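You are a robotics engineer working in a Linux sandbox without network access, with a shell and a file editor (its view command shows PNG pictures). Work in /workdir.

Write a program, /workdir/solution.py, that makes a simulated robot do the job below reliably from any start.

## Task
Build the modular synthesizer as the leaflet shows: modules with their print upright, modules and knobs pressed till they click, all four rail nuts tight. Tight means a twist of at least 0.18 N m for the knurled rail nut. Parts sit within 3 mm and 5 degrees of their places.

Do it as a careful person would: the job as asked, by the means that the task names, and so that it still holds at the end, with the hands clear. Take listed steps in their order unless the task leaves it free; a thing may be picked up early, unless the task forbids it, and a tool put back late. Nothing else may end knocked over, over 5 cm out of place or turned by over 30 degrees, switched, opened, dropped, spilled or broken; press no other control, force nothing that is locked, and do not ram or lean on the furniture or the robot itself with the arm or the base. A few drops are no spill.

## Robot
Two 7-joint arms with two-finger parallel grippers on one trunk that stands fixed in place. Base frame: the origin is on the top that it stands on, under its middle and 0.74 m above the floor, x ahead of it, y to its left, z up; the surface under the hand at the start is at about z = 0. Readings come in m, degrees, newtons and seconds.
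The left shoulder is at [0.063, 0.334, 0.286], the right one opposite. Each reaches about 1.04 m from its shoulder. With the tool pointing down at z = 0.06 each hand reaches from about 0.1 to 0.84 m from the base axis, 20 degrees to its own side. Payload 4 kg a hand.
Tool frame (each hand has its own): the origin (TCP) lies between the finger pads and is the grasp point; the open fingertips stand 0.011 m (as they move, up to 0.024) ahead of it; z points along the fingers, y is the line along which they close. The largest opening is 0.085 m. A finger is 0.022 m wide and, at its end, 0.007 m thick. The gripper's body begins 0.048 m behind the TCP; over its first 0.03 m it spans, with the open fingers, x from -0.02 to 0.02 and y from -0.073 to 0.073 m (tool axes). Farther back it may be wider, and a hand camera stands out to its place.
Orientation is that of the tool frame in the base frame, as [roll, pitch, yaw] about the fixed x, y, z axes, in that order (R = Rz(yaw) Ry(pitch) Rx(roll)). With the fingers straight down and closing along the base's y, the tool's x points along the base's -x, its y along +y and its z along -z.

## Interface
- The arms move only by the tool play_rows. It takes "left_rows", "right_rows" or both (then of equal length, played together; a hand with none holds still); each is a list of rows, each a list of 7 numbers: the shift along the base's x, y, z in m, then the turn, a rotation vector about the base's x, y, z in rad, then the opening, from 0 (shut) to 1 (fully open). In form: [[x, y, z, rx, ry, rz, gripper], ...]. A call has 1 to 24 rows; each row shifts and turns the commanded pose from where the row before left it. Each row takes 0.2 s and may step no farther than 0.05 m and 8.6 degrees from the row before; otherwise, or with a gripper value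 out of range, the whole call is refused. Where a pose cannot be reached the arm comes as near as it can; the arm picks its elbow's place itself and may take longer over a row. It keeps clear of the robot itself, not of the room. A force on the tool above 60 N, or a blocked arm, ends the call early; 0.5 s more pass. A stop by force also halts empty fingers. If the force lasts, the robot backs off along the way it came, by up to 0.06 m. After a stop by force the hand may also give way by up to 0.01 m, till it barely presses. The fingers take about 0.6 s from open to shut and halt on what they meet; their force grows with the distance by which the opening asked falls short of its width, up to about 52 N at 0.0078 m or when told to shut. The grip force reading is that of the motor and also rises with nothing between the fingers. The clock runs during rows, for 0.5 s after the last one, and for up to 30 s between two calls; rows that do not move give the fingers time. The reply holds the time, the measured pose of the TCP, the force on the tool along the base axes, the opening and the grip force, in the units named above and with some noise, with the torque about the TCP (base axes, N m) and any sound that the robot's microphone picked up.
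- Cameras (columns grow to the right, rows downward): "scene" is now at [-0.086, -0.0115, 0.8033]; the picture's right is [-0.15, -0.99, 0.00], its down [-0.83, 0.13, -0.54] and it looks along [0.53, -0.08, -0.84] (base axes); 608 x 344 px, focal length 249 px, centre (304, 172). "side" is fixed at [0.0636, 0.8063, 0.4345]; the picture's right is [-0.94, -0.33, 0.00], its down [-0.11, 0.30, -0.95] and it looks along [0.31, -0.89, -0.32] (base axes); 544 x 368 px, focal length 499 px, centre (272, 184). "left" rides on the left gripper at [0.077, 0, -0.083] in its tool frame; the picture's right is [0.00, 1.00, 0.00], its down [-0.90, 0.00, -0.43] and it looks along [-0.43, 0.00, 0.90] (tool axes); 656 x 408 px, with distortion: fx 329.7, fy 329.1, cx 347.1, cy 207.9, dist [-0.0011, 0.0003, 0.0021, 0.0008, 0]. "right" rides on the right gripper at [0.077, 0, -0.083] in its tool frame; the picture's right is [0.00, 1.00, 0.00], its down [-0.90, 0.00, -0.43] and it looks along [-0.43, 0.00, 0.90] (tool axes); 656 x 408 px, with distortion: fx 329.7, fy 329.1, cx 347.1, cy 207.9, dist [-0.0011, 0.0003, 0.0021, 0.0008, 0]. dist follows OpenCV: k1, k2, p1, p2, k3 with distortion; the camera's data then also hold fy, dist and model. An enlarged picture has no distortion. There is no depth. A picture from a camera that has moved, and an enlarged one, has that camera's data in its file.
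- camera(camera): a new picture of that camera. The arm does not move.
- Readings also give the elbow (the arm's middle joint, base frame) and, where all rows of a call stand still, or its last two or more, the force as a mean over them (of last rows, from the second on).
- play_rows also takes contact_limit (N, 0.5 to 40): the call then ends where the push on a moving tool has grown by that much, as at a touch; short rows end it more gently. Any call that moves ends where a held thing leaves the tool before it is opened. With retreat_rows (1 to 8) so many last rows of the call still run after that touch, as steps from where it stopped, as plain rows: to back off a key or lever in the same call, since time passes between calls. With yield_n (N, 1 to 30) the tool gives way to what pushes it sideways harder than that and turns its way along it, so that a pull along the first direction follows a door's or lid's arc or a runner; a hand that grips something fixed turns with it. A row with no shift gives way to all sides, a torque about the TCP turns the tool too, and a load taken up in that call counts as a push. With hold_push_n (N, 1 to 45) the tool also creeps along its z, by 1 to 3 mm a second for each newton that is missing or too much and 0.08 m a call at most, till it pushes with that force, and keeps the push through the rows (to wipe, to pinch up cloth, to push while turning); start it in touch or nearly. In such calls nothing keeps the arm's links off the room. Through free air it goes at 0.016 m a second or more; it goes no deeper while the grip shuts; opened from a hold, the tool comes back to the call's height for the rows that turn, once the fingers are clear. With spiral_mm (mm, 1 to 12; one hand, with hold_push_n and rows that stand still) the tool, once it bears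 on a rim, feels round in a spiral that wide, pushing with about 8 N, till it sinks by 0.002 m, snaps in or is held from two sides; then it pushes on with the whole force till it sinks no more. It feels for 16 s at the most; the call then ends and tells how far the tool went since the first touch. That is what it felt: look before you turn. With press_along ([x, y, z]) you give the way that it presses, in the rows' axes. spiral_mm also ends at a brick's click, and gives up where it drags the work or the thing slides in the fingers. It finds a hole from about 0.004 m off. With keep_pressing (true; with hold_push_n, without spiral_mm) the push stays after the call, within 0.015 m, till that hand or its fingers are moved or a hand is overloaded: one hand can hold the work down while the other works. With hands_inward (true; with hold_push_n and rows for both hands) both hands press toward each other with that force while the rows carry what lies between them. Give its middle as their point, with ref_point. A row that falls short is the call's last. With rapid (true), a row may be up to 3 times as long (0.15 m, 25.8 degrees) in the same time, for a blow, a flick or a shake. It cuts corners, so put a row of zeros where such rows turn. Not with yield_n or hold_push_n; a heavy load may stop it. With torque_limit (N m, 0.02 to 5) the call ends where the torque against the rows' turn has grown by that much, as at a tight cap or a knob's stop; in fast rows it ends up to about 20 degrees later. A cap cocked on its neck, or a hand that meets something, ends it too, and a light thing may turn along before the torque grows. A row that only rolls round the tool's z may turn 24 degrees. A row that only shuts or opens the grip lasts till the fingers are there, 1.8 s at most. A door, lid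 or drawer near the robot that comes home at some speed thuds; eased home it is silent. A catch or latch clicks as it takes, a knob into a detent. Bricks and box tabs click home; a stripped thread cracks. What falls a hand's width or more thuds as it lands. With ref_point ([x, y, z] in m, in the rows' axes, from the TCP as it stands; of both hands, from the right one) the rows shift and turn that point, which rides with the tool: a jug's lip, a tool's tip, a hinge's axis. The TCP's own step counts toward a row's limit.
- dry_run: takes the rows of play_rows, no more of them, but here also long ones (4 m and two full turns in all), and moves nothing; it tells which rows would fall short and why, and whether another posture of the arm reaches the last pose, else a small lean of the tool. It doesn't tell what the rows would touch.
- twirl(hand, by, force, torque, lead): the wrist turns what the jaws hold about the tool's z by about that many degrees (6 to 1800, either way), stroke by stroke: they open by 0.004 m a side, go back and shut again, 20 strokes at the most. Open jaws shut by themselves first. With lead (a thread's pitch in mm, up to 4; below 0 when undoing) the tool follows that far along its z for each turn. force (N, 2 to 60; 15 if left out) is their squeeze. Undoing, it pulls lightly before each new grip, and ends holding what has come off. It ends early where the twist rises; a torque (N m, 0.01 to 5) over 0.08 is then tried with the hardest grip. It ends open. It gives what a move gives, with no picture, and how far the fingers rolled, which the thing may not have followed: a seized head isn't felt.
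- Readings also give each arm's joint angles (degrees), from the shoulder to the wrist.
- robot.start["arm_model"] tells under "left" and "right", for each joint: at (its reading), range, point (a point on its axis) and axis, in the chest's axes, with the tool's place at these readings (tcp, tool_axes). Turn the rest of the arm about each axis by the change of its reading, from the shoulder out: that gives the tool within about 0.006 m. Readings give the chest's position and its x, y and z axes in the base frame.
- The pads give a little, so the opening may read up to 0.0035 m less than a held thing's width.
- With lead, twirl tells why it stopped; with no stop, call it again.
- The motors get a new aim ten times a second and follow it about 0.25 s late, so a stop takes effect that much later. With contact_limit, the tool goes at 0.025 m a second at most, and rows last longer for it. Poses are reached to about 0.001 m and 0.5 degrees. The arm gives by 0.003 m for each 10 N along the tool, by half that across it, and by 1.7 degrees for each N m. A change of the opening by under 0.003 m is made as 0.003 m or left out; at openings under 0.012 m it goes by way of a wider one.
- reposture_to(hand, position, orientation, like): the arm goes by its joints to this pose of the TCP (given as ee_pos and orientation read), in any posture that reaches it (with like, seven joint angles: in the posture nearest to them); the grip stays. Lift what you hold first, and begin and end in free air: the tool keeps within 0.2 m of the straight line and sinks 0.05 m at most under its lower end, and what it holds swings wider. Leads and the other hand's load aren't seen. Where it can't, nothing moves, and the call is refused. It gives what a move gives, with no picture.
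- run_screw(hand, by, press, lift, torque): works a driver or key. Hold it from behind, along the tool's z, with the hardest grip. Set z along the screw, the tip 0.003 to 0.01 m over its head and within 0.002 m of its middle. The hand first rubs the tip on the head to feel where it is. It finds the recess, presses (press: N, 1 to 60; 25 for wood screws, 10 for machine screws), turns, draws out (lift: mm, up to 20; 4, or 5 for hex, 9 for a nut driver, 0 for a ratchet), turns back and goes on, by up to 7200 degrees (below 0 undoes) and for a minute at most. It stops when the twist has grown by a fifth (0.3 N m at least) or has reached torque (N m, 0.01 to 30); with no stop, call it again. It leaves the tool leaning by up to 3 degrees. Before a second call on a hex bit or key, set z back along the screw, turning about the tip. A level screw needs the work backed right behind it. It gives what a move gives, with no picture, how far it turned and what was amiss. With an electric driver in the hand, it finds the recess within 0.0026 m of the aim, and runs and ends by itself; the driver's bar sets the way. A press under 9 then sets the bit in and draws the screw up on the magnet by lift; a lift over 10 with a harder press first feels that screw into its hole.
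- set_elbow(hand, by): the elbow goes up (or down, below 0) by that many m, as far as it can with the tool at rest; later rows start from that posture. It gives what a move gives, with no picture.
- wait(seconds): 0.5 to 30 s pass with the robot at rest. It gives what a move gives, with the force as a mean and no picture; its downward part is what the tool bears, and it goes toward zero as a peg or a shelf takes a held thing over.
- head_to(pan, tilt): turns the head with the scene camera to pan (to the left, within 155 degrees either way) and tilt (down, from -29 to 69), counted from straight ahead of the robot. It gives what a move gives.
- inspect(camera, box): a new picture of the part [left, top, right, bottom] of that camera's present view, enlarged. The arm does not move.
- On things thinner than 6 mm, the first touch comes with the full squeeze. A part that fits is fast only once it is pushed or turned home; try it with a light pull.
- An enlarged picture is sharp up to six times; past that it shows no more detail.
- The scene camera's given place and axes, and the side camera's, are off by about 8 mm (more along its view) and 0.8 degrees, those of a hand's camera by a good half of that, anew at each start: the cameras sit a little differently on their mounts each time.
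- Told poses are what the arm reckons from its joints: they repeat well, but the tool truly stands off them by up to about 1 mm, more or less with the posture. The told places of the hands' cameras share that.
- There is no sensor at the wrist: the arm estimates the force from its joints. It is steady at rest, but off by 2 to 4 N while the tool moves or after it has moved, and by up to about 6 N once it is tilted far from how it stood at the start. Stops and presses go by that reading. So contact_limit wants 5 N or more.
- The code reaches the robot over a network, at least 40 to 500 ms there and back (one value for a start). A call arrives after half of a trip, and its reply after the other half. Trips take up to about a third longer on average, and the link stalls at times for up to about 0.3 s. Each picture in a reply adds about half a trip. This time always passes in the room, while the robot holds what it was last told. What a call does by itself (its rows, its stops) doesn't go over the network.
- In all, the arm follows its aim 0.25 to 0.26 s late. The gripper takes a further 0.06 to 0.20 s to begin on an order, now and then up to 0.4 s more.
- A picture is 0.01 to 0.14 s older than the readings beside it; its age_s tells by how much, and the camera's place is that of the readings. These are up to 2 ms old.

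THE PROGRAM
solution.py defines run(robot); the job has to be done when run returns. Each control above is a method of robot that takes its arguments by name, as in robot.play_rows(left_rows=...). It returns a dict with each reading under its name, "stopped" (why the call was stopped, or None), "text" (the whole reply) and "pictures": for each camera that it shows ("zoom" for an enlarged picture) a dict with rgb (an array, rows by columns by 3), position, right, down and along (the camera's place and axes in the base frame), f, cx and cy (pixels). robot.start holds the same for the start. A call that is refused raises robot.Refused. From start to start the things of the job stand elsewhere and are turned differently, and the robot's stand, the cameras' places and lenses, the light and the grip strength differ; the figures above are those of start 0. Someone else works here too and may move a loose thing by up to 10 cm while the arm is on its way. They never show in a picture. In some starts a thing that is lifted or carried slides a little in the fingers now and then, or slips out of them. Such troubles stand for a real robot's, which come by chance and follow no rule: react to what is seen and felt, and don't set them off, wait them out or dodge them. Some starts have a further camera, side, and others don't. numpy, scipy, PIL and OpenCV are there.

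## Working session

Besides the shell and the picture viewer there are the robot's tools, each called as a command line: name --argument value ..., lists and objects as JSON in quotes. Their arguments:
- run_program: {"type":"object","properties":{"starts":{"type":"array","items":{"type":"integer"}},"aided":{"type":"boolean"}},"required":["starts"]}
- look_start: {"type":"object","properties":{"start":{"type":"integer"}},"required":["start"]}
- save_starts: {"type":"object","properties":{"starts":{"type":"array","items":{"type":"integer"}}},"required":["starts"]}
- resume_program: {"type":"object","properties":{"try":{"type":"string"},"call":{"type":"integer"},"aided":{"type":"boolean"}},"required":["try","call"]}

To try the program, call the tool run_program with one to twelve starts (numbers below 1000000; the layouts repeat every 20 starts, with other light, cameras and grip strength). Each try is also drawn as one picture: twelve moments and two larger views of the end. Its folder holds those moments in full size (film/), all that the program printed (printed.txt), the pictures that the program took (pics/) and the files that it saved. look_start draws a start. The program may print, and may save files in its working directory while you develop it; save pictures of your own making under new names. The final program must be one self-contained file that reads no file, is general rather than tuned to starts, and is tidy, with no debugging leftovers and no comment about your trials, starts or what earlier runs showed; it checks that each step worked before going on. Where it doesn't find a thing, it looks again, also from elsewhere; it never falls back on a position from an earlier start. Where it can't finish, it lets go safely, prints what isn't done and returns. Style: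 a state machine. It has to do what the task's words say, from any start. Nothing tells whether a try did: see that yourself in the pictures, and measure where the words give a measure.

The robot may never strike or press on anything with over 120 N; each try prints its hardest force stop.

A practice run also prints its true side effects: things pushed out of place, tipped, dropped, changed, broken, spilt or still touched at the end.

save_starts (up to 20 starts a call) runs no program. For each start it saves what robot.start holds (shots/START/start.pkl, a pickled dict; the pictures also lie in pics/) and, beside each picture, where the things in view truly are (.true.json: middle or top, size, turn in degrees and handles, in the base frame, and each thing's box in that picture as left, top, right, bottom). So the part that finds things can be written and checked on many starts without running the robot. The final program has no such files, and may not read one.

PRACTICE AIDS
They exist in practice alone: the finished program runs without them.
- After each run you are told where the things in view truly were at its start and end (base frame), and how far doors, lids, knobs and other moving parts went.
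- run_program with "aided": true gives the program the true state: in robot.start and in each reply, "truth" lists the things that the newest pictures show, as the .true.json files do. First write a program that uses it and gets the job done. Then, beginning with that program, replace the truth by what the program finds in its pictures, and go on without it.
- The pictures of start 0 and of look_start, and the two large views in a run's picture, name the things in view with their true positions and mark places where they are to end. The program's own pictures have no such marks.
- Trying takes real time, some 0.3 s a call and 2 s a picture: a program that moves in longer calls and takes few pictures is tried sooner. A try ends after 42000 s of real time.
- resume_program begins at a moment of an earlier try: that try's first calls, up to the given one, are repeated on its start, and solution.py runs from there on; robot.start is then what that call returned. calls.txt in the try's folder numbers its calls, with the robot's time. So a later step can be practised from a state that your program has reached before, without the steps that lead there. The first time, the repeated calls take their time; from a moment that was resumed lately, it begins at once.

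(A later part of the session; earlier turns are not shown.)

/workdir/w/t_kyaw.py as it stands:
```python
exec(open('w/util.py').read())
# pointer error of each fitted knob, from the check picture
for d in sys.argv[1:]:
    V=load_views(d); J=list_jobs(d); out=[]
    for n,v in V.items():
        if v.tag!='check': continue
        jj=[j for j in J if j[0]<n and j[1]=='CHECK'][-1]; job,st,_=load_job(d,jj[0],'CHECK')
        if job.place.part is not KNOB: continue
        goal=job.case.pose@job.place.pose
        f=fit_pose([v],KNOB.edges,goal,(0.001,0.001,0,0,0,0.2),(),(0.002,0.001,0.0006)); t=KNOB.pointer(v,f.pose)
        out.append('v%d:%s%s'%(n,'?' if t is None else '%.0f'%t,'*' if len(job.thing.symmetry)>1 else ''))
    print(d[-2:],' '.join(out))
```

run_program --starts '[52,53,54,55,56,57,58,59,63,67,68,70]'

```text
start 52: the program ran to its end; ended at 583 s after 429 calls; force stops 0; side effects: none; picture: runs/020_start52/film.png
truly, at the start (base frame, m): module case middle [0.35, -0.15, 0.046], turned -90.0 degrees; clamp rail middle [0.475, -0.15, 0.017], turned -91.0 degrees; clamp rail middle [0.525, -0.15, 0.017], turned -89.0 degrees; oscillator module middle [0.485, 0.095, 0.035], turned -90.0 degrees; wobbler module middle [0.299, 0.204, 0.035], turned -55.0 degrees; filter module middle [0.513, 0.217, 0.035], turned -112.0 degrees; envelope module middle [0.597, -0.415, 0.034], turned 83.0 degrees; output module middle [0.32, 0.085, 0.035], turned -90.0 degrees; knurled rail nut middle [0.575, -0.327, 0.019], turned -162.0 degrees; knurled rail nut middle [0.476, -0.583, 0.019], turned 139.0 degrees; knurled rail nut middle [0.466, -0.447, 0.019], turned 9.0 degrees; knurled rail nut middle [0.603, -0.559, 0.013], turned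 -87.0 degrees; module knob middle [0.34, -0.427, 0.02], turned 68.0 degrees; module knob middle [0.246, -0.58, 0.02], turned -133.0 degrees; module knob middle [0.201, -0.531, 0.009], turned -69.0 degrees; module knob middle [0.232, -0.387, 0.02], turned -67.0 degrees
truly, at the end (base frame, m): module case middle [0.35, -0.15, 0.046], turned -90.0 degrees; clamp rail middle [0.454, -0.085, 0.017], turned -90.0 degrees; clamp rail middle [0.29, -0.15, 0.063], turned -90.0 degrees; oscillator module middle [0.35, -0.053, 0.053], turned -90.0 degrees; wobbler module middle [0.35, -0.104, 0.053], turned -90.0 degrees; filter module middle [0.35, -0.153, 0.053], turned -90.0 degrees; envelope module middle [0.35, -0.206, 0.053], turned -90.0 degrees; output module middle [0.35, -0.254, 0.053], turned -90.0 degrees; knurled rail nut middle [0.575, -0.327, 0.019], turned -162.0 degrees; knurled rail nut middle [0.476, -0.583, 0.019], turned 139.0 degrees; knurled rail nut middle [0.466, -0.447, 0.019], turned 9.0 degrees; knurled rail nut middle [0.603, -0.559, 0.013], turned -87.0 degrees; module knob middle [0.34, -0.427, 0.02], turned 68.0 degrees; module knob middle [0.246, -0.58, 0.02], turned -133.0 degrees; module knob middle [0.201, -0.531, 0.009], turned -69.0 degrees; module knob middle [0.232, -0.387, 0.02], turned -67.0 degrees

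start 53: the program ran to its end; ended at 2056 s after 919 calls; force stops 0; side effects: none; picture: runs/020_start53/film.png
truly, at the start (base frame, m): module case middle [0.347, -0.257, 0.046], turned -91.0 degrees; clamp rail middle [0.472, -0.258, 0.017], turned -91.0 degrees; clamp rail middle [0.522, -0.259, 0.017], turned -90.0 degrees; oscillator module middle [0.486, -0.013, 0.035], turned -91.0 degrees; wobbler module middle [0.307, 0.147, 0.035], turned 111.0 degrees; filter module middle [0.487, 0.087, 0.035], turned -91.0 degrees; envelope module middle [0.479, -0.493, 0.035], turned -91.0 degrees; output module middle [0.474, 0.181, 0.035], turned 59.0 degrees; knurled rail nut middle [0.46, -0.565, 0.019], turned 94.0 degrees; knurled rail nut middle [0.504, -0.677, 0.019], turned 83.0 degrees; knurled rail nut middle [0.579, -0.601, 0.019], turned 55.0 degrees; knurled rail nut middle [0.568, -0.701, 0.019], turned -34.0 degrees; module knob middle [0.282, -0.579, 0.02], turned -128.0 degrees; module knob middle [0.279, -0.686, 0.02], turned -55.0 degrees; module knob middle [0.185, -0.432, 0.009], turned -87.0 degrees; module knob middle [0.181, -0.537, 0.009], turned 103.0 degrees
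truly, at the end (base frame, m): module case middle [0.348, -0.257, 0.046], turned -91.0 degrees; clamp rail middle [0.287, -0.255, 0.063], turned 89.0 degrees; clamp rail middle [0.409, -0.257, 0.063], turned -91.0 degrees; oscillator module middle [0.349, -0.16, 0.053], turned -91.0 degrees; wobbler module middle [0.348, -0.211, 0.053], turned -91.0 degrees; filter module middle [0.348, -0.259, 0.053], turned -91.0 degrees; envelope module middle [0.347, -0.312, 0.053], turned -91.0 degrees; output module middle [0.346, -0.361, 0.053], turned -91.0 degrees; knurled rail nut middle [0.41, -0.116, 0.076], turned 77.0 degrees; knurled rail nut middle [0.406, -0.398, 0.076], turned 84.0 degrees; knurled rail nut middle [0.289, -0.115, 0.076], turned -70.0 degrees; knurled rail nut middle [0.285, -0.397, 0.076], turned 58.0 degrees; module knob middle [0.385, -0.16, 0.068], turned -90.0 degrees; module knob middle [0.383, -0.313, 0.068], turned -90.0 degrees; module knob middle [0.384, -0.211, 0.068], turned -92.0 degrees; module knob middle [0.311, -0.312, 0.068], turned -91.0 degrees
The synthesizer is built.

start 54: the program ran to its end; ended at 2282 s after 1015 calls; force stops 0; side effects: none; picture: runs/020_start54/film.png
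truly, at the start (base frame, m): module case middle [0.35, -0.15, 0.046], turned -90.0 degrees; clamp rail middle [0.475, -0.15, 0.017], turned -91.0 degrees; clamp rail middle [0.525, -0.15, 0.017], turned -89.0 degrees; oscillator module middle [0.478, 0.123, 0.035], turned -93.0 degrees; wobbler module middle [0.285, 0.203, 0.035], turned -66.0 degrees; filter module middle [0.529, 0.258, 0.035], turned -162.0 degrees; envelope module middle [0.485, -0.385, 0.035], turned -90.0 degrees; output module middle [0.32, 0.085, 0.035], turned -90.0 degrees; knurled rail nut middle [0.585, -0.524, 0.019], turned -92.0 degrees; knurled rail nut middle [0.458, -0.579, 0.019], turned 98.0 degrees; knurled rail nut middle [0.484, -0.441, 0.019], turned -70.0 degrees; knurled rail nut middle [0.558, -0.469, 0.019], turned -138.0 degrees; module knob middle [0.381, -0.487, 0.02], turned 17.0 degrees; module knob middle [0.184, -0.41, 0.009], turned 44.0 degrees; module knob middle [0.288, -0.574, 0.02], turned 166.0 degrees; module knob middle [0.268, -0.482, 0.02], turned -105.0 degrees
truly, at the end (base frame, m): module case middle [0.35, -0.15, 0.046], turned -90.0 degrees; clamp rail middle [0.289, -0.151, 0.063], turned 90.0 degrees; clamp rail middle [0.411, -0.149, 0.063], turned -90.0 degrees; oscillator module middle [0.35, -0.053, 0.053], turned -90.0 degrees; wobbler module middle [0.35, -0.104, 0.053], turned -90.0 degrees; filter module middle [0.35, -0.152, 0.053], turned -90.0 degrees; envelope module middle [0.35, -0.206, 0.053], turned -90.0 degrees; output module middle [0.35, -0.254, 0.053], turned -90.0 degrees; knurled rail nut middle [0.41, -0.008, 0.076], turned -86.0 degrees; knurled rail nut middle [0.29, -0.291, 0.076], turned -146.0 degrees; knurled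 rail nut middle [0.289, -0.009, 0.076], turned 172.0 degrees; knurled rail nut middle [0.411, -0.29, 0.076], turned 169.0 degrees; module knob middle [0.386, -0.053, 0.068], turned -90.0 degrees; module knob middle [0.386, -0.152, 0.068], turned -111.0 degrees; module knob middle [0.386, -0.205, 0.068], turned -91.0 degrees; module knob middle [0.386, -0.104, 0.068], turned -89.0 degrees
The synthesizer is built.

start 55: the program ran to its end; ended at 2671 s after 1025 calls; force stops 0; side effects: none; picture: runs/020_start55/film.png
truly, at the start (base frame, m): module case middle [0.35, 0.15, 0.046], turned -90.0 degrees; clamp rail middle [0.475, 0.15, 0.017], turned -91.0 degrees; clamp rail middle [0.525, 0.15, 0.017], turned -89.0 degrees; oscillator module middle [0.529, 0.442, 0.035], turned -50.0 degrees; wobbler module middle [0.331, 0.566, 0.035], turned -163.0 degrees; filter module middle [0.486, 0.551, 0.035], turned 94.0 degrees; envelope module middle [0.548, -0.091, 0.035], turned -17.0 degrees; output module middle [0.32, 0.385, 0.035], turned -90.0 degrees; knurled rail nut middle [0.473, -0.314, 0.013], turned 0.0 degrees; knurled rail nut middle [0.479, -0.212, 0.019], turned -7.0 degrees; knurled rail nut middle [0.571, -0.268, 0.019], turned -94.0 degrees; knurled rail nut middle [0.454, -0.138, 0.019], turned 176.0 degrees; module knob middle [0.206, -0.181, 0.009], turned 106.0 degrees; module knob middle [0.237, -0.221, 0.02], turned 101.0 degrees; module knob middle [0.399, -0.166, 0.02], turned 168.0 degrees; module knob middle [0.389, -0.309, 0.009], turned 0.0 degrees
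truly, at the end (base frame, m): module case middle [0.35, 0.15, 0.046], turned -90.0 degrees; clamp rail middle [0.411, 0.15, 0.063], turned -90.0 degrees; clamp rail middle [0.289, 0.15, 0.063], turned 90.0 degrees; oscillator module middle [0.35, 0.247, 0.053], turned -90.0 degrees; wobbler module middle [0.35, 0.196, 0.053], turned -90.0 degrees; filter module middle [0.35, 0.148, 0.053], turned -90.0 degrees; envelope module middle [0.35, 0.094, 0.053], turned -90.0 degrees; output module middle [0.35, 0.046, 0.053], turned -90.0 degrees; knurled rail nut middle [0.29, 0.009, 0.076], turned 52.0 degrees; knurled rail nut middle [0.411, 0.009, 0.076], turned -2.0 degrees; knurled rail nut middle [0.289, 0.291, 0.076], turned -92.0 degrees; knurled rail nut middle [0.41, 0.291, 0.076], turned 152.0 degrees; module knob middle [0.386, 0.196, 0.068], turned -90.0 degrees; module knob middle [0.386, 0.094, 0.068], turned -91.0 degrees; module knob middle [0.386, 0.247, 0.068], turned -89.0 degrees; module knob middle [0.386, 0.046, 0.068], turned -89.0 degrees
The synthesizer is built.

start 56: the program ran to its end; ended at 1928 s after 886 calls; force stops 2, the hardest at 78 N; side effects: none; picture: runs/020_start56/film.png
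truly, at the start (base frame, m): module case middle [0.35, -0.15, 0.046], turned -90.0 degrees; clamp rail middle [0.475, -0.15, 0.017], turned -91.0 degrees; clamp rail middle [0.514, -0.1, 0.017], turned 86.0 degrees; oscillator module middle [0.485, 0.095, 0.035], turned -90.0 degrees; wobbler module middle [0.293, 0.195, 0.035], turned -34.0 degrees; filter module middle [0.496, 0.258, 0.035], turned -126.0 degrees; envelope module middle [0.485, -0.385, 0.035], turned -90.0 degrees; output module middle [0.32, 0.085, 0.035], turned -90.0 degrees; knurled rail nut middle [0.563, -0.561, 0.019], turned 149.0 degrees; knurled rail nut middle [0.469, -0.595, 0.019], turned 0.0 degrees; knurled rail nut middle [0.612, -0.426, 0.013], turned 78.0 degrees; knurled rail nut middle [0.576, -0.478, 0.019], turned -118.0 degrees; module knob middle [0.298, -0.43, 0.02], turned -73.0 degrees; module knob middle [0.203, -0.393, 0.009], turned -148.0 degrees; module knob middle [0.306, -0.563, 0.02], turned -60.0 degrees; module knob middle [0.268, -0.367, 0.02], turned 38.0 degrees
truly, at the end (base frame, m): module case middle [0.285, -0.146, 0.046], turned -66.0 degrees; clamp rail middle [0.231, -0.17, 0.063], turned -66.0 degrees; clamp rail middle [0.341, -0.122, 0.063], turned 114.0 degrees; oscillator module middle [0.246, -0.057, 0.053], turned -67.0 degrees; wobbler module middle [0.267, -0.104, 0.053], turned -66.0 degrees; filter module middle [0.286, -0.148, 0.053], turned -66.0 degrees; envelope module middle [0.308, -0.197, 0.053], turned -66.0 degrees; output module middle [0.327, -0.241, 0.053], turned -66.0 degrees; knurled rail nut middle [0.398, -0.25, 0.076], turned 151.0 degrees; knurled rail nut middle [0.287, -0.299, 0.076], turned 137.0 degrees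; knurled rail nut middle [0.038, -0.252, 0.013], turned 83.0 degrees; knurled rail nut middle [0.284, 0.008, 0.076], turned 47.0 degrees; module knob middle [0.298, -0.43, 0.019], turned -73.0 degrees; module knob middle [0.203, -0.393, 0.009], turned -148.0 degrees; module knob middle [0.306, -0.563, 0.019], turned -60.0 degrees; module knob middle [0.268, -0.367, 0.019], turned 38.0 degrees
Not done: lower left rail nut, upper knob of the oscillator module, lower knob of the oscillator module, upper knob of the wobbler module, upper knob of the filter module, lower knob of the filter module, upper knob of the envelope module, lower knob of the envelope module, upper knob of the output module

start 57: the program ran to its end; ended at 2200 s after 920 calls; force stops 0; side effects: none; picture: runs/020_start57/film.png
truly, at the start (base frame, m): module case middle [0.35, -0.25, 0.046], turned -90.0 degrees; clamp rail middle [0.475, -0.25, 0.017], turned -91.0 degrees; clamp rail middle [0.525, -0.25, 0.017], turned -89.0 degrees; oscillator module middle [0.495, 0.191, 0.035], turned -104.0 degrees; wobbler module middle [0.343, 0.167, 0.035], turned 63.0 degrees; filter module middle [0.479, 0.05, 0.035], turned -22.0 degrees; envelope module middle [0.575, -0.658, 0.035], turned 163.0 degrees; output module middle [0.32, -0.015, 0.035], turned -90.0 degrees; knurled rail nut middle [0.515, -0.497, 0.019], turned -149.0 degrees; knurled rail nut middle [0.58, -0.559, 0.019], turned 147.0 degrees; knurled rail nut middle [0.439, -0.504, 0.019], turned -122.0 degrees; knurled rail nut middle [0.473, -0.641, 0.019], turned -61.0 degrees; module knob middle [0.237, -0.578, 0.02], turned 113.0 degrees; module knob middle [0.394, -0.52, 0.02], turned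 -131.0 degrees; module knob middle [0.4, -0.59, 0.02], turned 97.0 degrees; module knob middle [0.188, -0.423, 0.009], turned -18.0 degrees
truly, at the end (base frame, m): module case middle [0.351, -0.25, 0.046], turned -90.0 degrees; clamp rail middle [0.29, -0.25, 0.063], turned -90.0 degrees; clamp rail middle [0.412, -0.25, 0.063], turned -90.0 degrees; oscillator module middle [0.351, -0.154, 0.053], turned -90.0 degrees; wobbler module middle [0.351, -0.204, 0.053], turned -90.0 degrees; filter module middle [0.351, -0.253, 0.053], turned -90.0 degrees; envelope module middle [0.35, -0.306, 0.053], turned -90.0 degrees; output module middle [0.35, -0.354, 0.053], turned -90.0 degrees; knurled rail nut middle [0.412, -0.109, 0.076], turned 177.0 degrees; knurled rail nut middle [0.41, -0.391, 0.076], turned -179.0 degrees; knurled rail nut middle [0.291, -0.109, 0.076], turned 143.0 degrees; knurled rail nut middle [0.289, -0.391, 0.076], turned 11.0 degrees; module knob middle [0.314, -0.306, 0.068], turned -90.0 degrees; module knob middle [0.387, -0.205, 0.068], turned -92.0 degrees; module knob middle [0.387, -0.253, 0.068], turned -91.0 degrees; module knob middle [0.386, -0.354, 0.068], turned -91.0 degrees
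The synthesizer is built.

start 58: the program ran to its end; ended at 2277 s after 1086 calls; force stops 0; side effects: none; picture: runs/020_start58/film.png
truly, at the start (base frame, m): module case middle [0.35, -0.25, 0.046], turned -90.0 degrees; clamp rail middle [0.475, -0.25, 0.017], turned -91.0 degrees; clamp rail middle [0.525, -0.25, 0.017], turned -89.0 degrees; oscillator module middle [0.485, -0.005, 0.035], turned -90.0 degrees; wobbler module middle [0.315, 0.152, 0.035], turned -29.0 degrees; filter module middle [0.513, 0.103, 0.035], turned 108.0 degrees; envelope module middle [0.505, -0.475, 0.035], turned -80.0 degrees; output module middle [0.32, -0.015, 0.035], turned -90.0 degrees; knurled rail nut middle [0.494, -0.687, 0.019], turned 110.0 degrees; knurled rail nut middle [0.581, -0.661, 0.019], turned 113.0 degrees; knurled rail nut middle [0.579, -0.562, 0.019], turned 27.0 degrees; knurled rail nut middle [0.447, -0.583, 0.019], turned 148.0 degrees; module knob middle [0.274, -0.688, 0.02], turned 25.0 degrees; module knob middle [0.415, -0.689, 0.02], turned 164.0 degrees; module knob middle [0.182, -0.433, 0.009], turned -125.0 degrees; module knob middle [0.215, -0.619, 0.009], turned -30.0 degrees
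truly, at the end (base frame, m): module case middle [0.349, -0.249, 0.046], turned -90.0 degrees; clamp rail middle [0.289, -0.249, 0.063], turned 90.0 degrees; clamp rail middle [0.409, -0.248, 0.063], turned -90.0 degrees; oscillator module middle [0.349, -0.153, 0.053], turned -90.0 degrees; wobbler module middle [0.349, -0.203, 0.053], turned -90.0 degrees; filter module middle [0.349, -0.252, 0.053], turned -90.0 degrees; envelope module middle [0.35, -0.305, 0.053], turned -90.0 degrees; output module middle [0.35, -0.353, 0.053], turned -90.0 degrees; knurled rail nut middle [0.29, -0.391, 0.076], turned -151.0 degrees; knurled rail nut middle [0.411, -0.39, 0.076], turned 84.0 degrees; knurled rail nut middle [0.409, -0.108, 0.076], turned -1.0 degrees; knurled rail nut middle [0.288, -0.109, 0.076], turned 37.0 degrees; module knob middle [0.313, -0.252, 0.068], turned -79.0 degrees; module knob middle [0.386, -0.305, 0.068], turned -89.0 degrees; module knob middle [0.385, -0.252, 0.068], turned -90.0 degrees; module knob middle [0.386, -0.353, 0.068], turned -88.0 degrees
The synthesizer is built.

start 59: the program ran to its end; ended at 2200 s after 983 calls; force stops 0; side effects: none; picture: runs/020_start59/film.png
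truly, at the start (base frame, m): module case middle [0.35, -0.25, 0.046], turned -90.0 degrees; clamp rail middle [0.475, -0.25, 0.017], turned -91.0 degrees; clamp rail middle [0.525, -0.25, 0.017], turned -89.0 degrees; oscillator module middle [0.485, -0.005, 0.035], turned -90.0 degrees; wobbler module middle [0.291, 0.105, 0.035], turned 43.0 degrees; filter module middle [0.533, 0.133, 0.035], turned 169.0 degrees; envelope module middle [0.485, -0.485, 0.035], turned -90.0 degrees; output module middle [0.32, -0.015, 0.035], turned -90.0 degrees; knurled rail nut middle [0.43, -0.699, 0.019], turned 57.0 degrees; knurled rail nut middle [0.584, -0.625, 0.019], turned -42.0 degrees; knurled rail nut middle [0.456, -0.565, 0.019], turned -58.0 degrees; knurled rail nut middle [0.453, -0.646, 0.019], turned -47.0 degrees; module knob middle [0.191, -0.556, 0.009], turned 158.0 degrees; module knob middle [0.195, -0.453, 0.009], turned 127.0 degrees; module knob middle [0.321, -0.505, 0.02], turned -31.0 degrees; module knob middle [0.246, -0.673, 0.02], turned 55.0 degrees
truly, at the end (base frame, m): module case middle [0.35, -0.25, 0.046], turned -90.0 degrees; clamp rail middle [0.29, -0.25, 0.063], turned -90.0 degrees; clamp rail middle [0.411, -0.25, 0.063], turned -90.0 degrees; oscillator module middle [0.351, -0.154, 0.053], turned -90.0 degrees; wobbler module middle [0.35, -0.204, 0.053], turned -90.0 degrees; filter module middle [0.35, -0.253, 0.053], turned -90.0 degrees; envelope module middle [0.35, -0.306, 0.053], turned -90.0 degrees; output module middle [0.35, -0.354, 0.053], turned -90.0 degrees; knurled rail nut middle [0.41, -0.391, 0.076], turned 28.0 degrees; knurled rail nut middle [0.289, -0.391, 0.076], turned 45.0 degrees; knurled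 rail nut middle [0.29, -0.109, 0.076], turned -174.0 degrees; knurled rail nut middle [0.411, -0.109, 0.076], turned -70.0 degrees; module knob middle [0.386, -0.354, 0.068], turned -88.0 degrees; module knob middle [0.386, -0.306, 0.068], turned -89.0 degrees; module knob middle [0.387, -0.154, 0.068], turned -88.0 degrees; module knob middle [0.314, -0.252, 0.068], turned -91.0 degrees
The synthesizer is built.

start 63: the program ran to its end; ended at 2093 s after 945 calls; force stops 0; side effects: none; picture: runs/020_start63/film.png
truly, at the start (base frame, m): module case middle [0.35, 0.15, 0.046], turned -90.0 degrees; clamp rail middle [0.475, 0.15, 0.017], turned -91.0 degrees; clamp rail middle [0.525, 0.15, 0.017], turned -89.0 degrees; oscillator module middle [0.515, 0.411, 0.035], turned -95.0 degrees; wobbler module middle [0.234, 0.49, 0.035], turned -55.0 degrees; filter module middle [0.428, 0.593, 0.035], turned 104.0 degrees; envelope module middle [0.485, -0.085, 0.035], turned -90.0 degrees; output module middle [0.32, 0.385, 0.035], turned -90.0 degrees; knurled rail nut middle [0.501, -0.309, 0.01], turned 115.0 degrees; knurled rail nut middle [0.557, -0.277, 0.019], turned -44.0 degrees; knurled rail nut middle [0.582, -0.128, 0.019], turned 142.0 degrees; knurled rail nut middle [0.525, -0.15, 0.019], turned -109.0 degrees; module knob middle [0.245, -0.162, 0.02], turned -7.0 degrees; module knob middle [0.2, -0.157, 0.009], turned -76.0 degrees; module knob middle [0.366, -0.102, 0.02], turned -122.0 degrees; module knob middle [0.208, -0.097, 0.009], turned 134.0 degrees
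truly, at the end (base frame, m): module case middle [0.35, 0.15, 0.046], turned -90.0 degrees; clamp rail middle [0.29, 0.15, 0.063], turned 90.0 degrees; clamp rail middle [0.41, 0.149, 0.063], turned -90.0 degrees; oscillator module middle [0.35, 0.246, 0.053], turned -90.0 degrees; wobbler module middle [0.35, 0.196, 0.053], turned -90.0 degrees; filter module middle [0.35, 0.147, 0.053], turned -90.0 degrees; envelope module middle [0.35, 0.094, 0.053], turned -90.0 degrees; output module middle [0.35, 0.046, 0.053], turned -90.0 degrees; knurled rail nut middle [0.411, 0.009, 0.076], turned 7.0 degrees; knurled rail nut middle [0.29, 0.291, 0.076], turned -40.0 degrees; knurled rail nut middle [0.29, 0.009, 0.076], turned 160.0 degrees; knurled rail nut middle [0.411, 0.291, 0.076], turned -169.0 degrees; module knob middle [0.386, 0.196, 0.068], turned -90.0 degrees; module knob middle [0.386, 0.147, 0.068], turned -91.0 degrees; module knob middle [0.386, 0.246, 0.068], turned -90.0 degrees; module knob middle [0.386, 0.046, 0.068], turned -90.0 degrees
The synthesizer is built.

start 67: the program ran to its end; ended at 2257 s after 1041 calls; force stops 0; side effects: none; picture: runs/020_start67/film.png
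truly, at the start (base frame, m): module case middle [0.35, 0.15, 0.046], turned -90.0 degrees; clamp rail middle [0.475, 0.15, 0.017], turned -91.0 degrees; clamp rail middle [0.525, 0.15, 0.017], turned -89.0 degrees; oscillator module middle [0.485, 0.395, 0.035], turned -90.0 degrees; wobbler module middle [0.312, 0.544, 0.035], turned -106.0 degrees; filter module middle [0.52, 0.546, 0.035], turned 60.0 degrees; envelope module middle [0.542, -0.124, 0.035], turned -105.0 degrees; output module middle [0.32, 0.385, 0.035], turned -90.0 degrees; knurled rail nut middle [0.501, -0.222, 0.019], turned -31.0 degrees; knurled rail nut middle [0.49, -0.288, 0.019], turned 58.0 degrees; knurled rail nut middle [0.612, -0.21, 0.013], turned 83.0 degrees; knurled rail nut middle [0.554, -0.198, 0.019], turned -72.0 degrees; module knob middle [0.269, -0.292, 0.02], turned 138.0 degrees; module knob middle [0.209, -0.052, 0.009], turned 128.0 degrees; module knob middle [0.376, -0.272, 0.02], turned 162.0 degrees; module knob middle [0.241, -0.197, 0.02], turned 10.0 degrees
truly, at the end (base frame, m): module case middle [0.35, 0.15, 0.046], turned -90.0 degrees; clamp rail middle [0.289, 0.149, 0.063], turned 90.0 degrees; clamp rail middle [0.411, 0.15, 0.063], turned 90.0 degrees; oscillator module middle [0.35, 0.246, 0.053], turned -90.0 degrees; wobbler module middle [0.35, 0.196, 0.053], turned -90.0 degrees; filter module middle [0.35, 0.147, 0.053], turned -90.0 degrees; envelope module middle [0.35, 0.094, 0.053], turned -90.0 degrees; output module middle [0.35, 0.046, 0.053], turned -90.0 degrees; knurled rail nut middle [0.29, 0.291, 0.076], turned -60.0 degrees; knurled rail nut middle [0.411, 0.291, 0.076], turned -5.0 degrees; knurled rail nut middle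 [0.29, 0.009, 0.076], turned -10.0 degrees; knurled rail nut middle [0.411, 0.009, 0.076], turned -65.0 degrees; module knob middle [0.386, 0.046, 0.068], turned -91.0 degrees; module knob middle [0.314, 0.094, 0.068], turned -90.0 degrees; module knob middle [0.314, 0.147, 0.068], turned -88.0 degrees; module knob middle [0.386, 0.147, 0.068], turned -90.0 degrees
The synthesizer is built.

start 68: the program ran to its end; ended at 2363 s after 1094 calls; force stops 0; side effects: none; picture: runs/020_start68/film.png
truly, at the start (base frame, m): module case middle [0.3, 0.0, 0.046], turned -90.0 degrees; clamp rail middle [0.425, 0.0, 0.017], turned -91.0 degrees; clamp rail middle [0.475, 0.0, 0.017], turned -89.0 degrees; oscillator module middle [0.455, 0.234, 0.035], turned -41.0 degrees; wobbler module middle [0.231, 0.325, 0.035], turned 64.0 degrees; filter module middle [0.437, 0.421, 0.035], turned 58.0 degrees; envelope module middle [0.51, -0.256, 0.035], turned -173.0 degrees; output module middle [0.27, 0.235, 0.035], turned -90.0 degrees; knurled rail nut middle [0.391, -0.37, 0.019], turned 90.0 degrees; knurled rail nut middle [0.464, -0.424, 0.019], turned -162.0 degrees; knurled rail nut middle [0.438, -0.245, 0.019], turned -25.0 degrees; knurled rail nut middle [0.429, -0.313, 0.019], turned -148.0 degrees; module knob middle [0.271, -0.261, 0.02], turned -32.0 degrees; module knob middle [0.366, -0.48, 0.009], turned -8.0 degrees; module knob middle [0.364, -0.42, 0.02], turned 99.0 degrees; module knob middle [0.186, -0.423, 0.02], turned 131.0 degrees
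truly, at the end (base frame, m): module case middle [0.3, 0.0, 0.046], turned -90.0 degrees; clamp rail middle [0.239, 0.0, 0.063], turned -90.0 degrees; clamp rail middle [0.36, 0.0, 0.063], turned -90.0 degrees; oscillator module middle [0.3, 0.096, 0.053], turned -90.0 degrees; wobbler module middle [0.3, 0.045, 0.053], turned -90.0 degrees; filter module middle [0.3, -0.003, 0.053], turned -90.0 degrees; envelope module middle [0.3, -0.056, 0.053], turned -90.0 degrees; output module middle [0.3, -0.104, 0.053], turned -90.0 degrees; knurled rail nut middle [0.361, -0.141, 0.076], turned 36.0 degrees; knurled rail nut middle [0.24, -0.141, 0.076], turned -158.0 degrees; knurled rail nut middle [0.239, 0.141, 0.076], turned -134.0 degrees; knurled rail nut middle [0.36, 0.141, 0.076], turned 164.0 degrees; module knob middle [0.264, 0.096, 0.068], turned -91.0 degrees; module knob middle [0.336, -0.104, 0.068], turned -90.0 degrees; module knob middle [0.336, -0.003, 0.068], turned -89.0 degrees; module knob middle [0.336, -0.056, 0.068], turned -90.0 degrees
The synthesizer is built.

start 70: the program ran to its end; ended at 2617 s after 1156 calls; force stops 0; side effects: none; picture: runs/020_start70/film.png
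truly, at the start (base frame, m): module case middle [0.304, 0.113, 0.046], turned 86.0 degrees; clamp rail middle [0.425, 0.1, 0.017], turned -91.0 degrees; clamp rail middle [0.475, 0.1, 0.017], turned -89.0 degrees; oscillator module middle [0.419, 0.381, 0.035], turned -157.0 degrees; wobbler module middle [0.196, 0.437, 0.035], turned -41.0 degrees; filter module middle [0.451, 0.499, 0.035], turned -88.0 degrees; envelope module middle [0.435, -0.135, 0.035], turned -90.0 degrees; output module middle [0.27, 0.335, 0.035], turned -90.0 degrees; knurled rail nut middle [0.484, -0.216, 0.019], turned -60.0 degrees; knurled rail nut middle [0.426, -0.243, 0.019], turned -20.0 degrees; knurled rail nut middle [0.552, -0.264, 0.013], turned -90.0 degrees; knurled rail nut middle [0.535, -0.185, 0.019], turned 64.0 degrees; module knob middle [0.295, -0.183, 0.02], turned -157.0 degrees; module knob middle [0.156, -0.16, 0.009], turned -117.0 degrees; module knob middle [0.315, -0.241, 0.02], turned 86.0 degrees; module knob middle [0.28, -0.292, 0.02], turned 152.0 degrees
truly, at the end (base frame, m): module case middle [0.304, 0.113, 0.046], turned 86.0 degrees; clamp rail middle [0.365, 0.108, 0.063], turned -94.0 degrees; clamp rail middle [0.244, 0.116, 0.063], turned -94.0 degrees; oscillator module middle [0.298, 0.016, 0.053], turned 86.0 degrees; wobbler module middle [0.301, 0.067, 0.053], turned 86.0 degrees; filter module middle [0.304, 0.115, 0.053], turned 86.0 degrees; envelope module middle [0.308, 0.168, 0.053], turned 86.0 degrees; output module middle [0.311, 0.217, 0.053], turned 86.0 degrees; knurled rail nut middle [0.235, -0.024, 0.076], turned -117.0 degrees; knurled rail nut middle [0.253, 0.257, 0.076], turned -43.0 degrees; knurled rail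 nut middle [0.374, 0.25, 0.076], turned -103.0 degrees; knurled rail nut middle [0.356, -0.032, 0.076], turned 73.0 degrees; module knob middle [0.265, 0.069, 0.068], turned 86.0 degrees; module knob middle [0.34, 0.113, 0.068], turned 86.0 degrees; module knob middle [0.268, 0.118, 0.068], turned 87.0 degrees; module knob middle [0.334, 0.014, 0.068], turned 87.0 degrees
Not done: upper knob of the output module
```

```bash
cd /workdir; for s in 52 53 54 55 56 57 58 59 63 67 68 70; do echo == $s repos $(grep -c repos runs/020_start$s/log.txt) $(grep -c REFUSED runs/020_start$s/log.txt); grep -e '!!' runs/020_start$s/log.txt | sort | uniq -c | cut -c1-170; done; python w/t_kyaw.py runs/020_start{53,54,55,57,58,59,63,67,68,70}
```

```text
== 52 repos 1 0
      1 !! grasp: the fingers did not get down to the clamp rail: stopped in row 6 (right hand): the force on the tool changed by as much as was asked; the commanded pose
     25 !! plan: there is no room to take the clamp rail
== 53 repos 6 0
      1 !! The synthesizer is built.
== 54 repos 10 0
      1 !! The synthesizer is built.
      1 !! approach: the output module is not where it was
== 55 repos 3 0
      1 !! The synthesizer is built.
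== 56 repos 5 0
      1 !! Not done: lower left rail nut, upper knob of the oscillator module, lower knob of the oscillator module, upper knob of the wobbler module, upper knob of the fi
     10 !! align: the left hand fell short
      1 !! recover: the rail nut was not lifted: stopped in row 4 (left hand): the held thing left the tool; the commanded pose is now the measured one
      1 !! recover: the rail nut was not lifted: stopped in row 5 (left hand): the held thing left the tool; the commanded pose is now the measured one
      2 !! recover: the rail nut was not lifted: stopped in row 6 (left hand): the held thing left the tool; the commanded pose is now the measured one
      1 !! stage: the left hand was stopped: stopped in row 13 (left hand): the force on the tool passed its limit at 70 N (the readings are from after the stop); the com
      1 !! stage: the left hand was stopped: stopped in row 4 (left hand): the force on the tool passed its limit at 78 N (the readings are from after the stop); the comm
      5 !! stage: there is no room to set the rail nut down
== 57 repos 9 0
      1 !! The synthesizer is built.
      1 !! tighten: the right hand fell short
== 58 repos 8 0
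      1 !! The synthesizer is built.
      1 !! seat: the knob did not go into its place
     10 !! stage: there is no room to set the knob down
== 59 repos 6 0
      1 !! The synthesizer is built.
      1 !! approach: the clamp rail is not where it was
      5 !! stage: there is no room to set the knob down
== 63 repos 3 0
      1 !! The synthesizer is built.
      1 !! approach: the rail nut is not where it was
== 67 repos 1 0
      1 !! The synthesizer is built.
      1 !! approach: the wobbler module is not where it was
      1 !! grasp: the filter module was not lifted: stopped in row 5 (left hand): the held thing left the tool; the commanded pose is now the measured one
== 68 repos 7 0
      1 !! The synthesizer is built.
      1 !! approach: the output module is not where it was
== 70 repos 11 0
      1 !! Not done: upper knob of the output module
      1 !! approach: the knob is not where it was
      8 !! find: the right hand has no way there
53 v599:-1 v635:-1 v670:1 v703:-0 v735:0 v801:-1 v863:-0 v916:1
54 v601:-0 v661:0 v752:2 v811:1 v873:-21 v912:-2 v974:-2 v1010:-0
55 v572:1 v604:2 v642:-0 v701:0 v764:-1 v826:0 v922:1 v1022:-0
57 v598:-0 v635:-0 v669:-2 v728:-1 v762:0 v799:-0 v857:-0 v917:-2
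58 v633:-1 v731:0 v815:1 v850:10 v917:1 v976:-2 v1021:-3 v1083:1
59 v574:1 v615:2 v735:2 v789:1 v850:2 v885:-1 v937:1 v981:-2
63 v599:0 v629:-2 v688:-0 v723:-2 v759:-1 v822:1 v879:-1 v940:-1
67 v667:0 v729:-0 v762:0 v820:-0 v855:1 v917:-0 v974:-0 v1037:-0
68 v639:1 v703:-1 v764:-1 v801:0 v863:0 v929:-1 v997:-0 v1090:0
70 v657:-1 v693:-1 v764:0 v799:0 v858:-0 v920:2 v1014:1
```

```bash
cd /workdir && ls && wc -l src/*.py && ls runs | tail -30
```

```text
bak
dev.sh
mk.sh
pics
runs
shots
solution.py
src
start0
w
   143 src/a_geom.py
   277 src/b_view.py
   560 src/c_parts.py
   354 src/d_hand.py
   242 src/e_bench.py
   280 src/f_plan.py
    40 src/g_calib.py
   514 src/h_job.py
  2410 total
016_start33
017_start40
017_start41
017_start42
017_start43
017_start44
017_start45
017_start46
017_start47
017_start48
017_start49
017_start50
017_start51
018_start0
018_start3
019_start43
019_start47
019_start48
020_start52
020_start53
020_start54
020_start55
020_start56
020_start57
020_start58
020_start59
020_start63
020_start67
020_start68
020_start70
```

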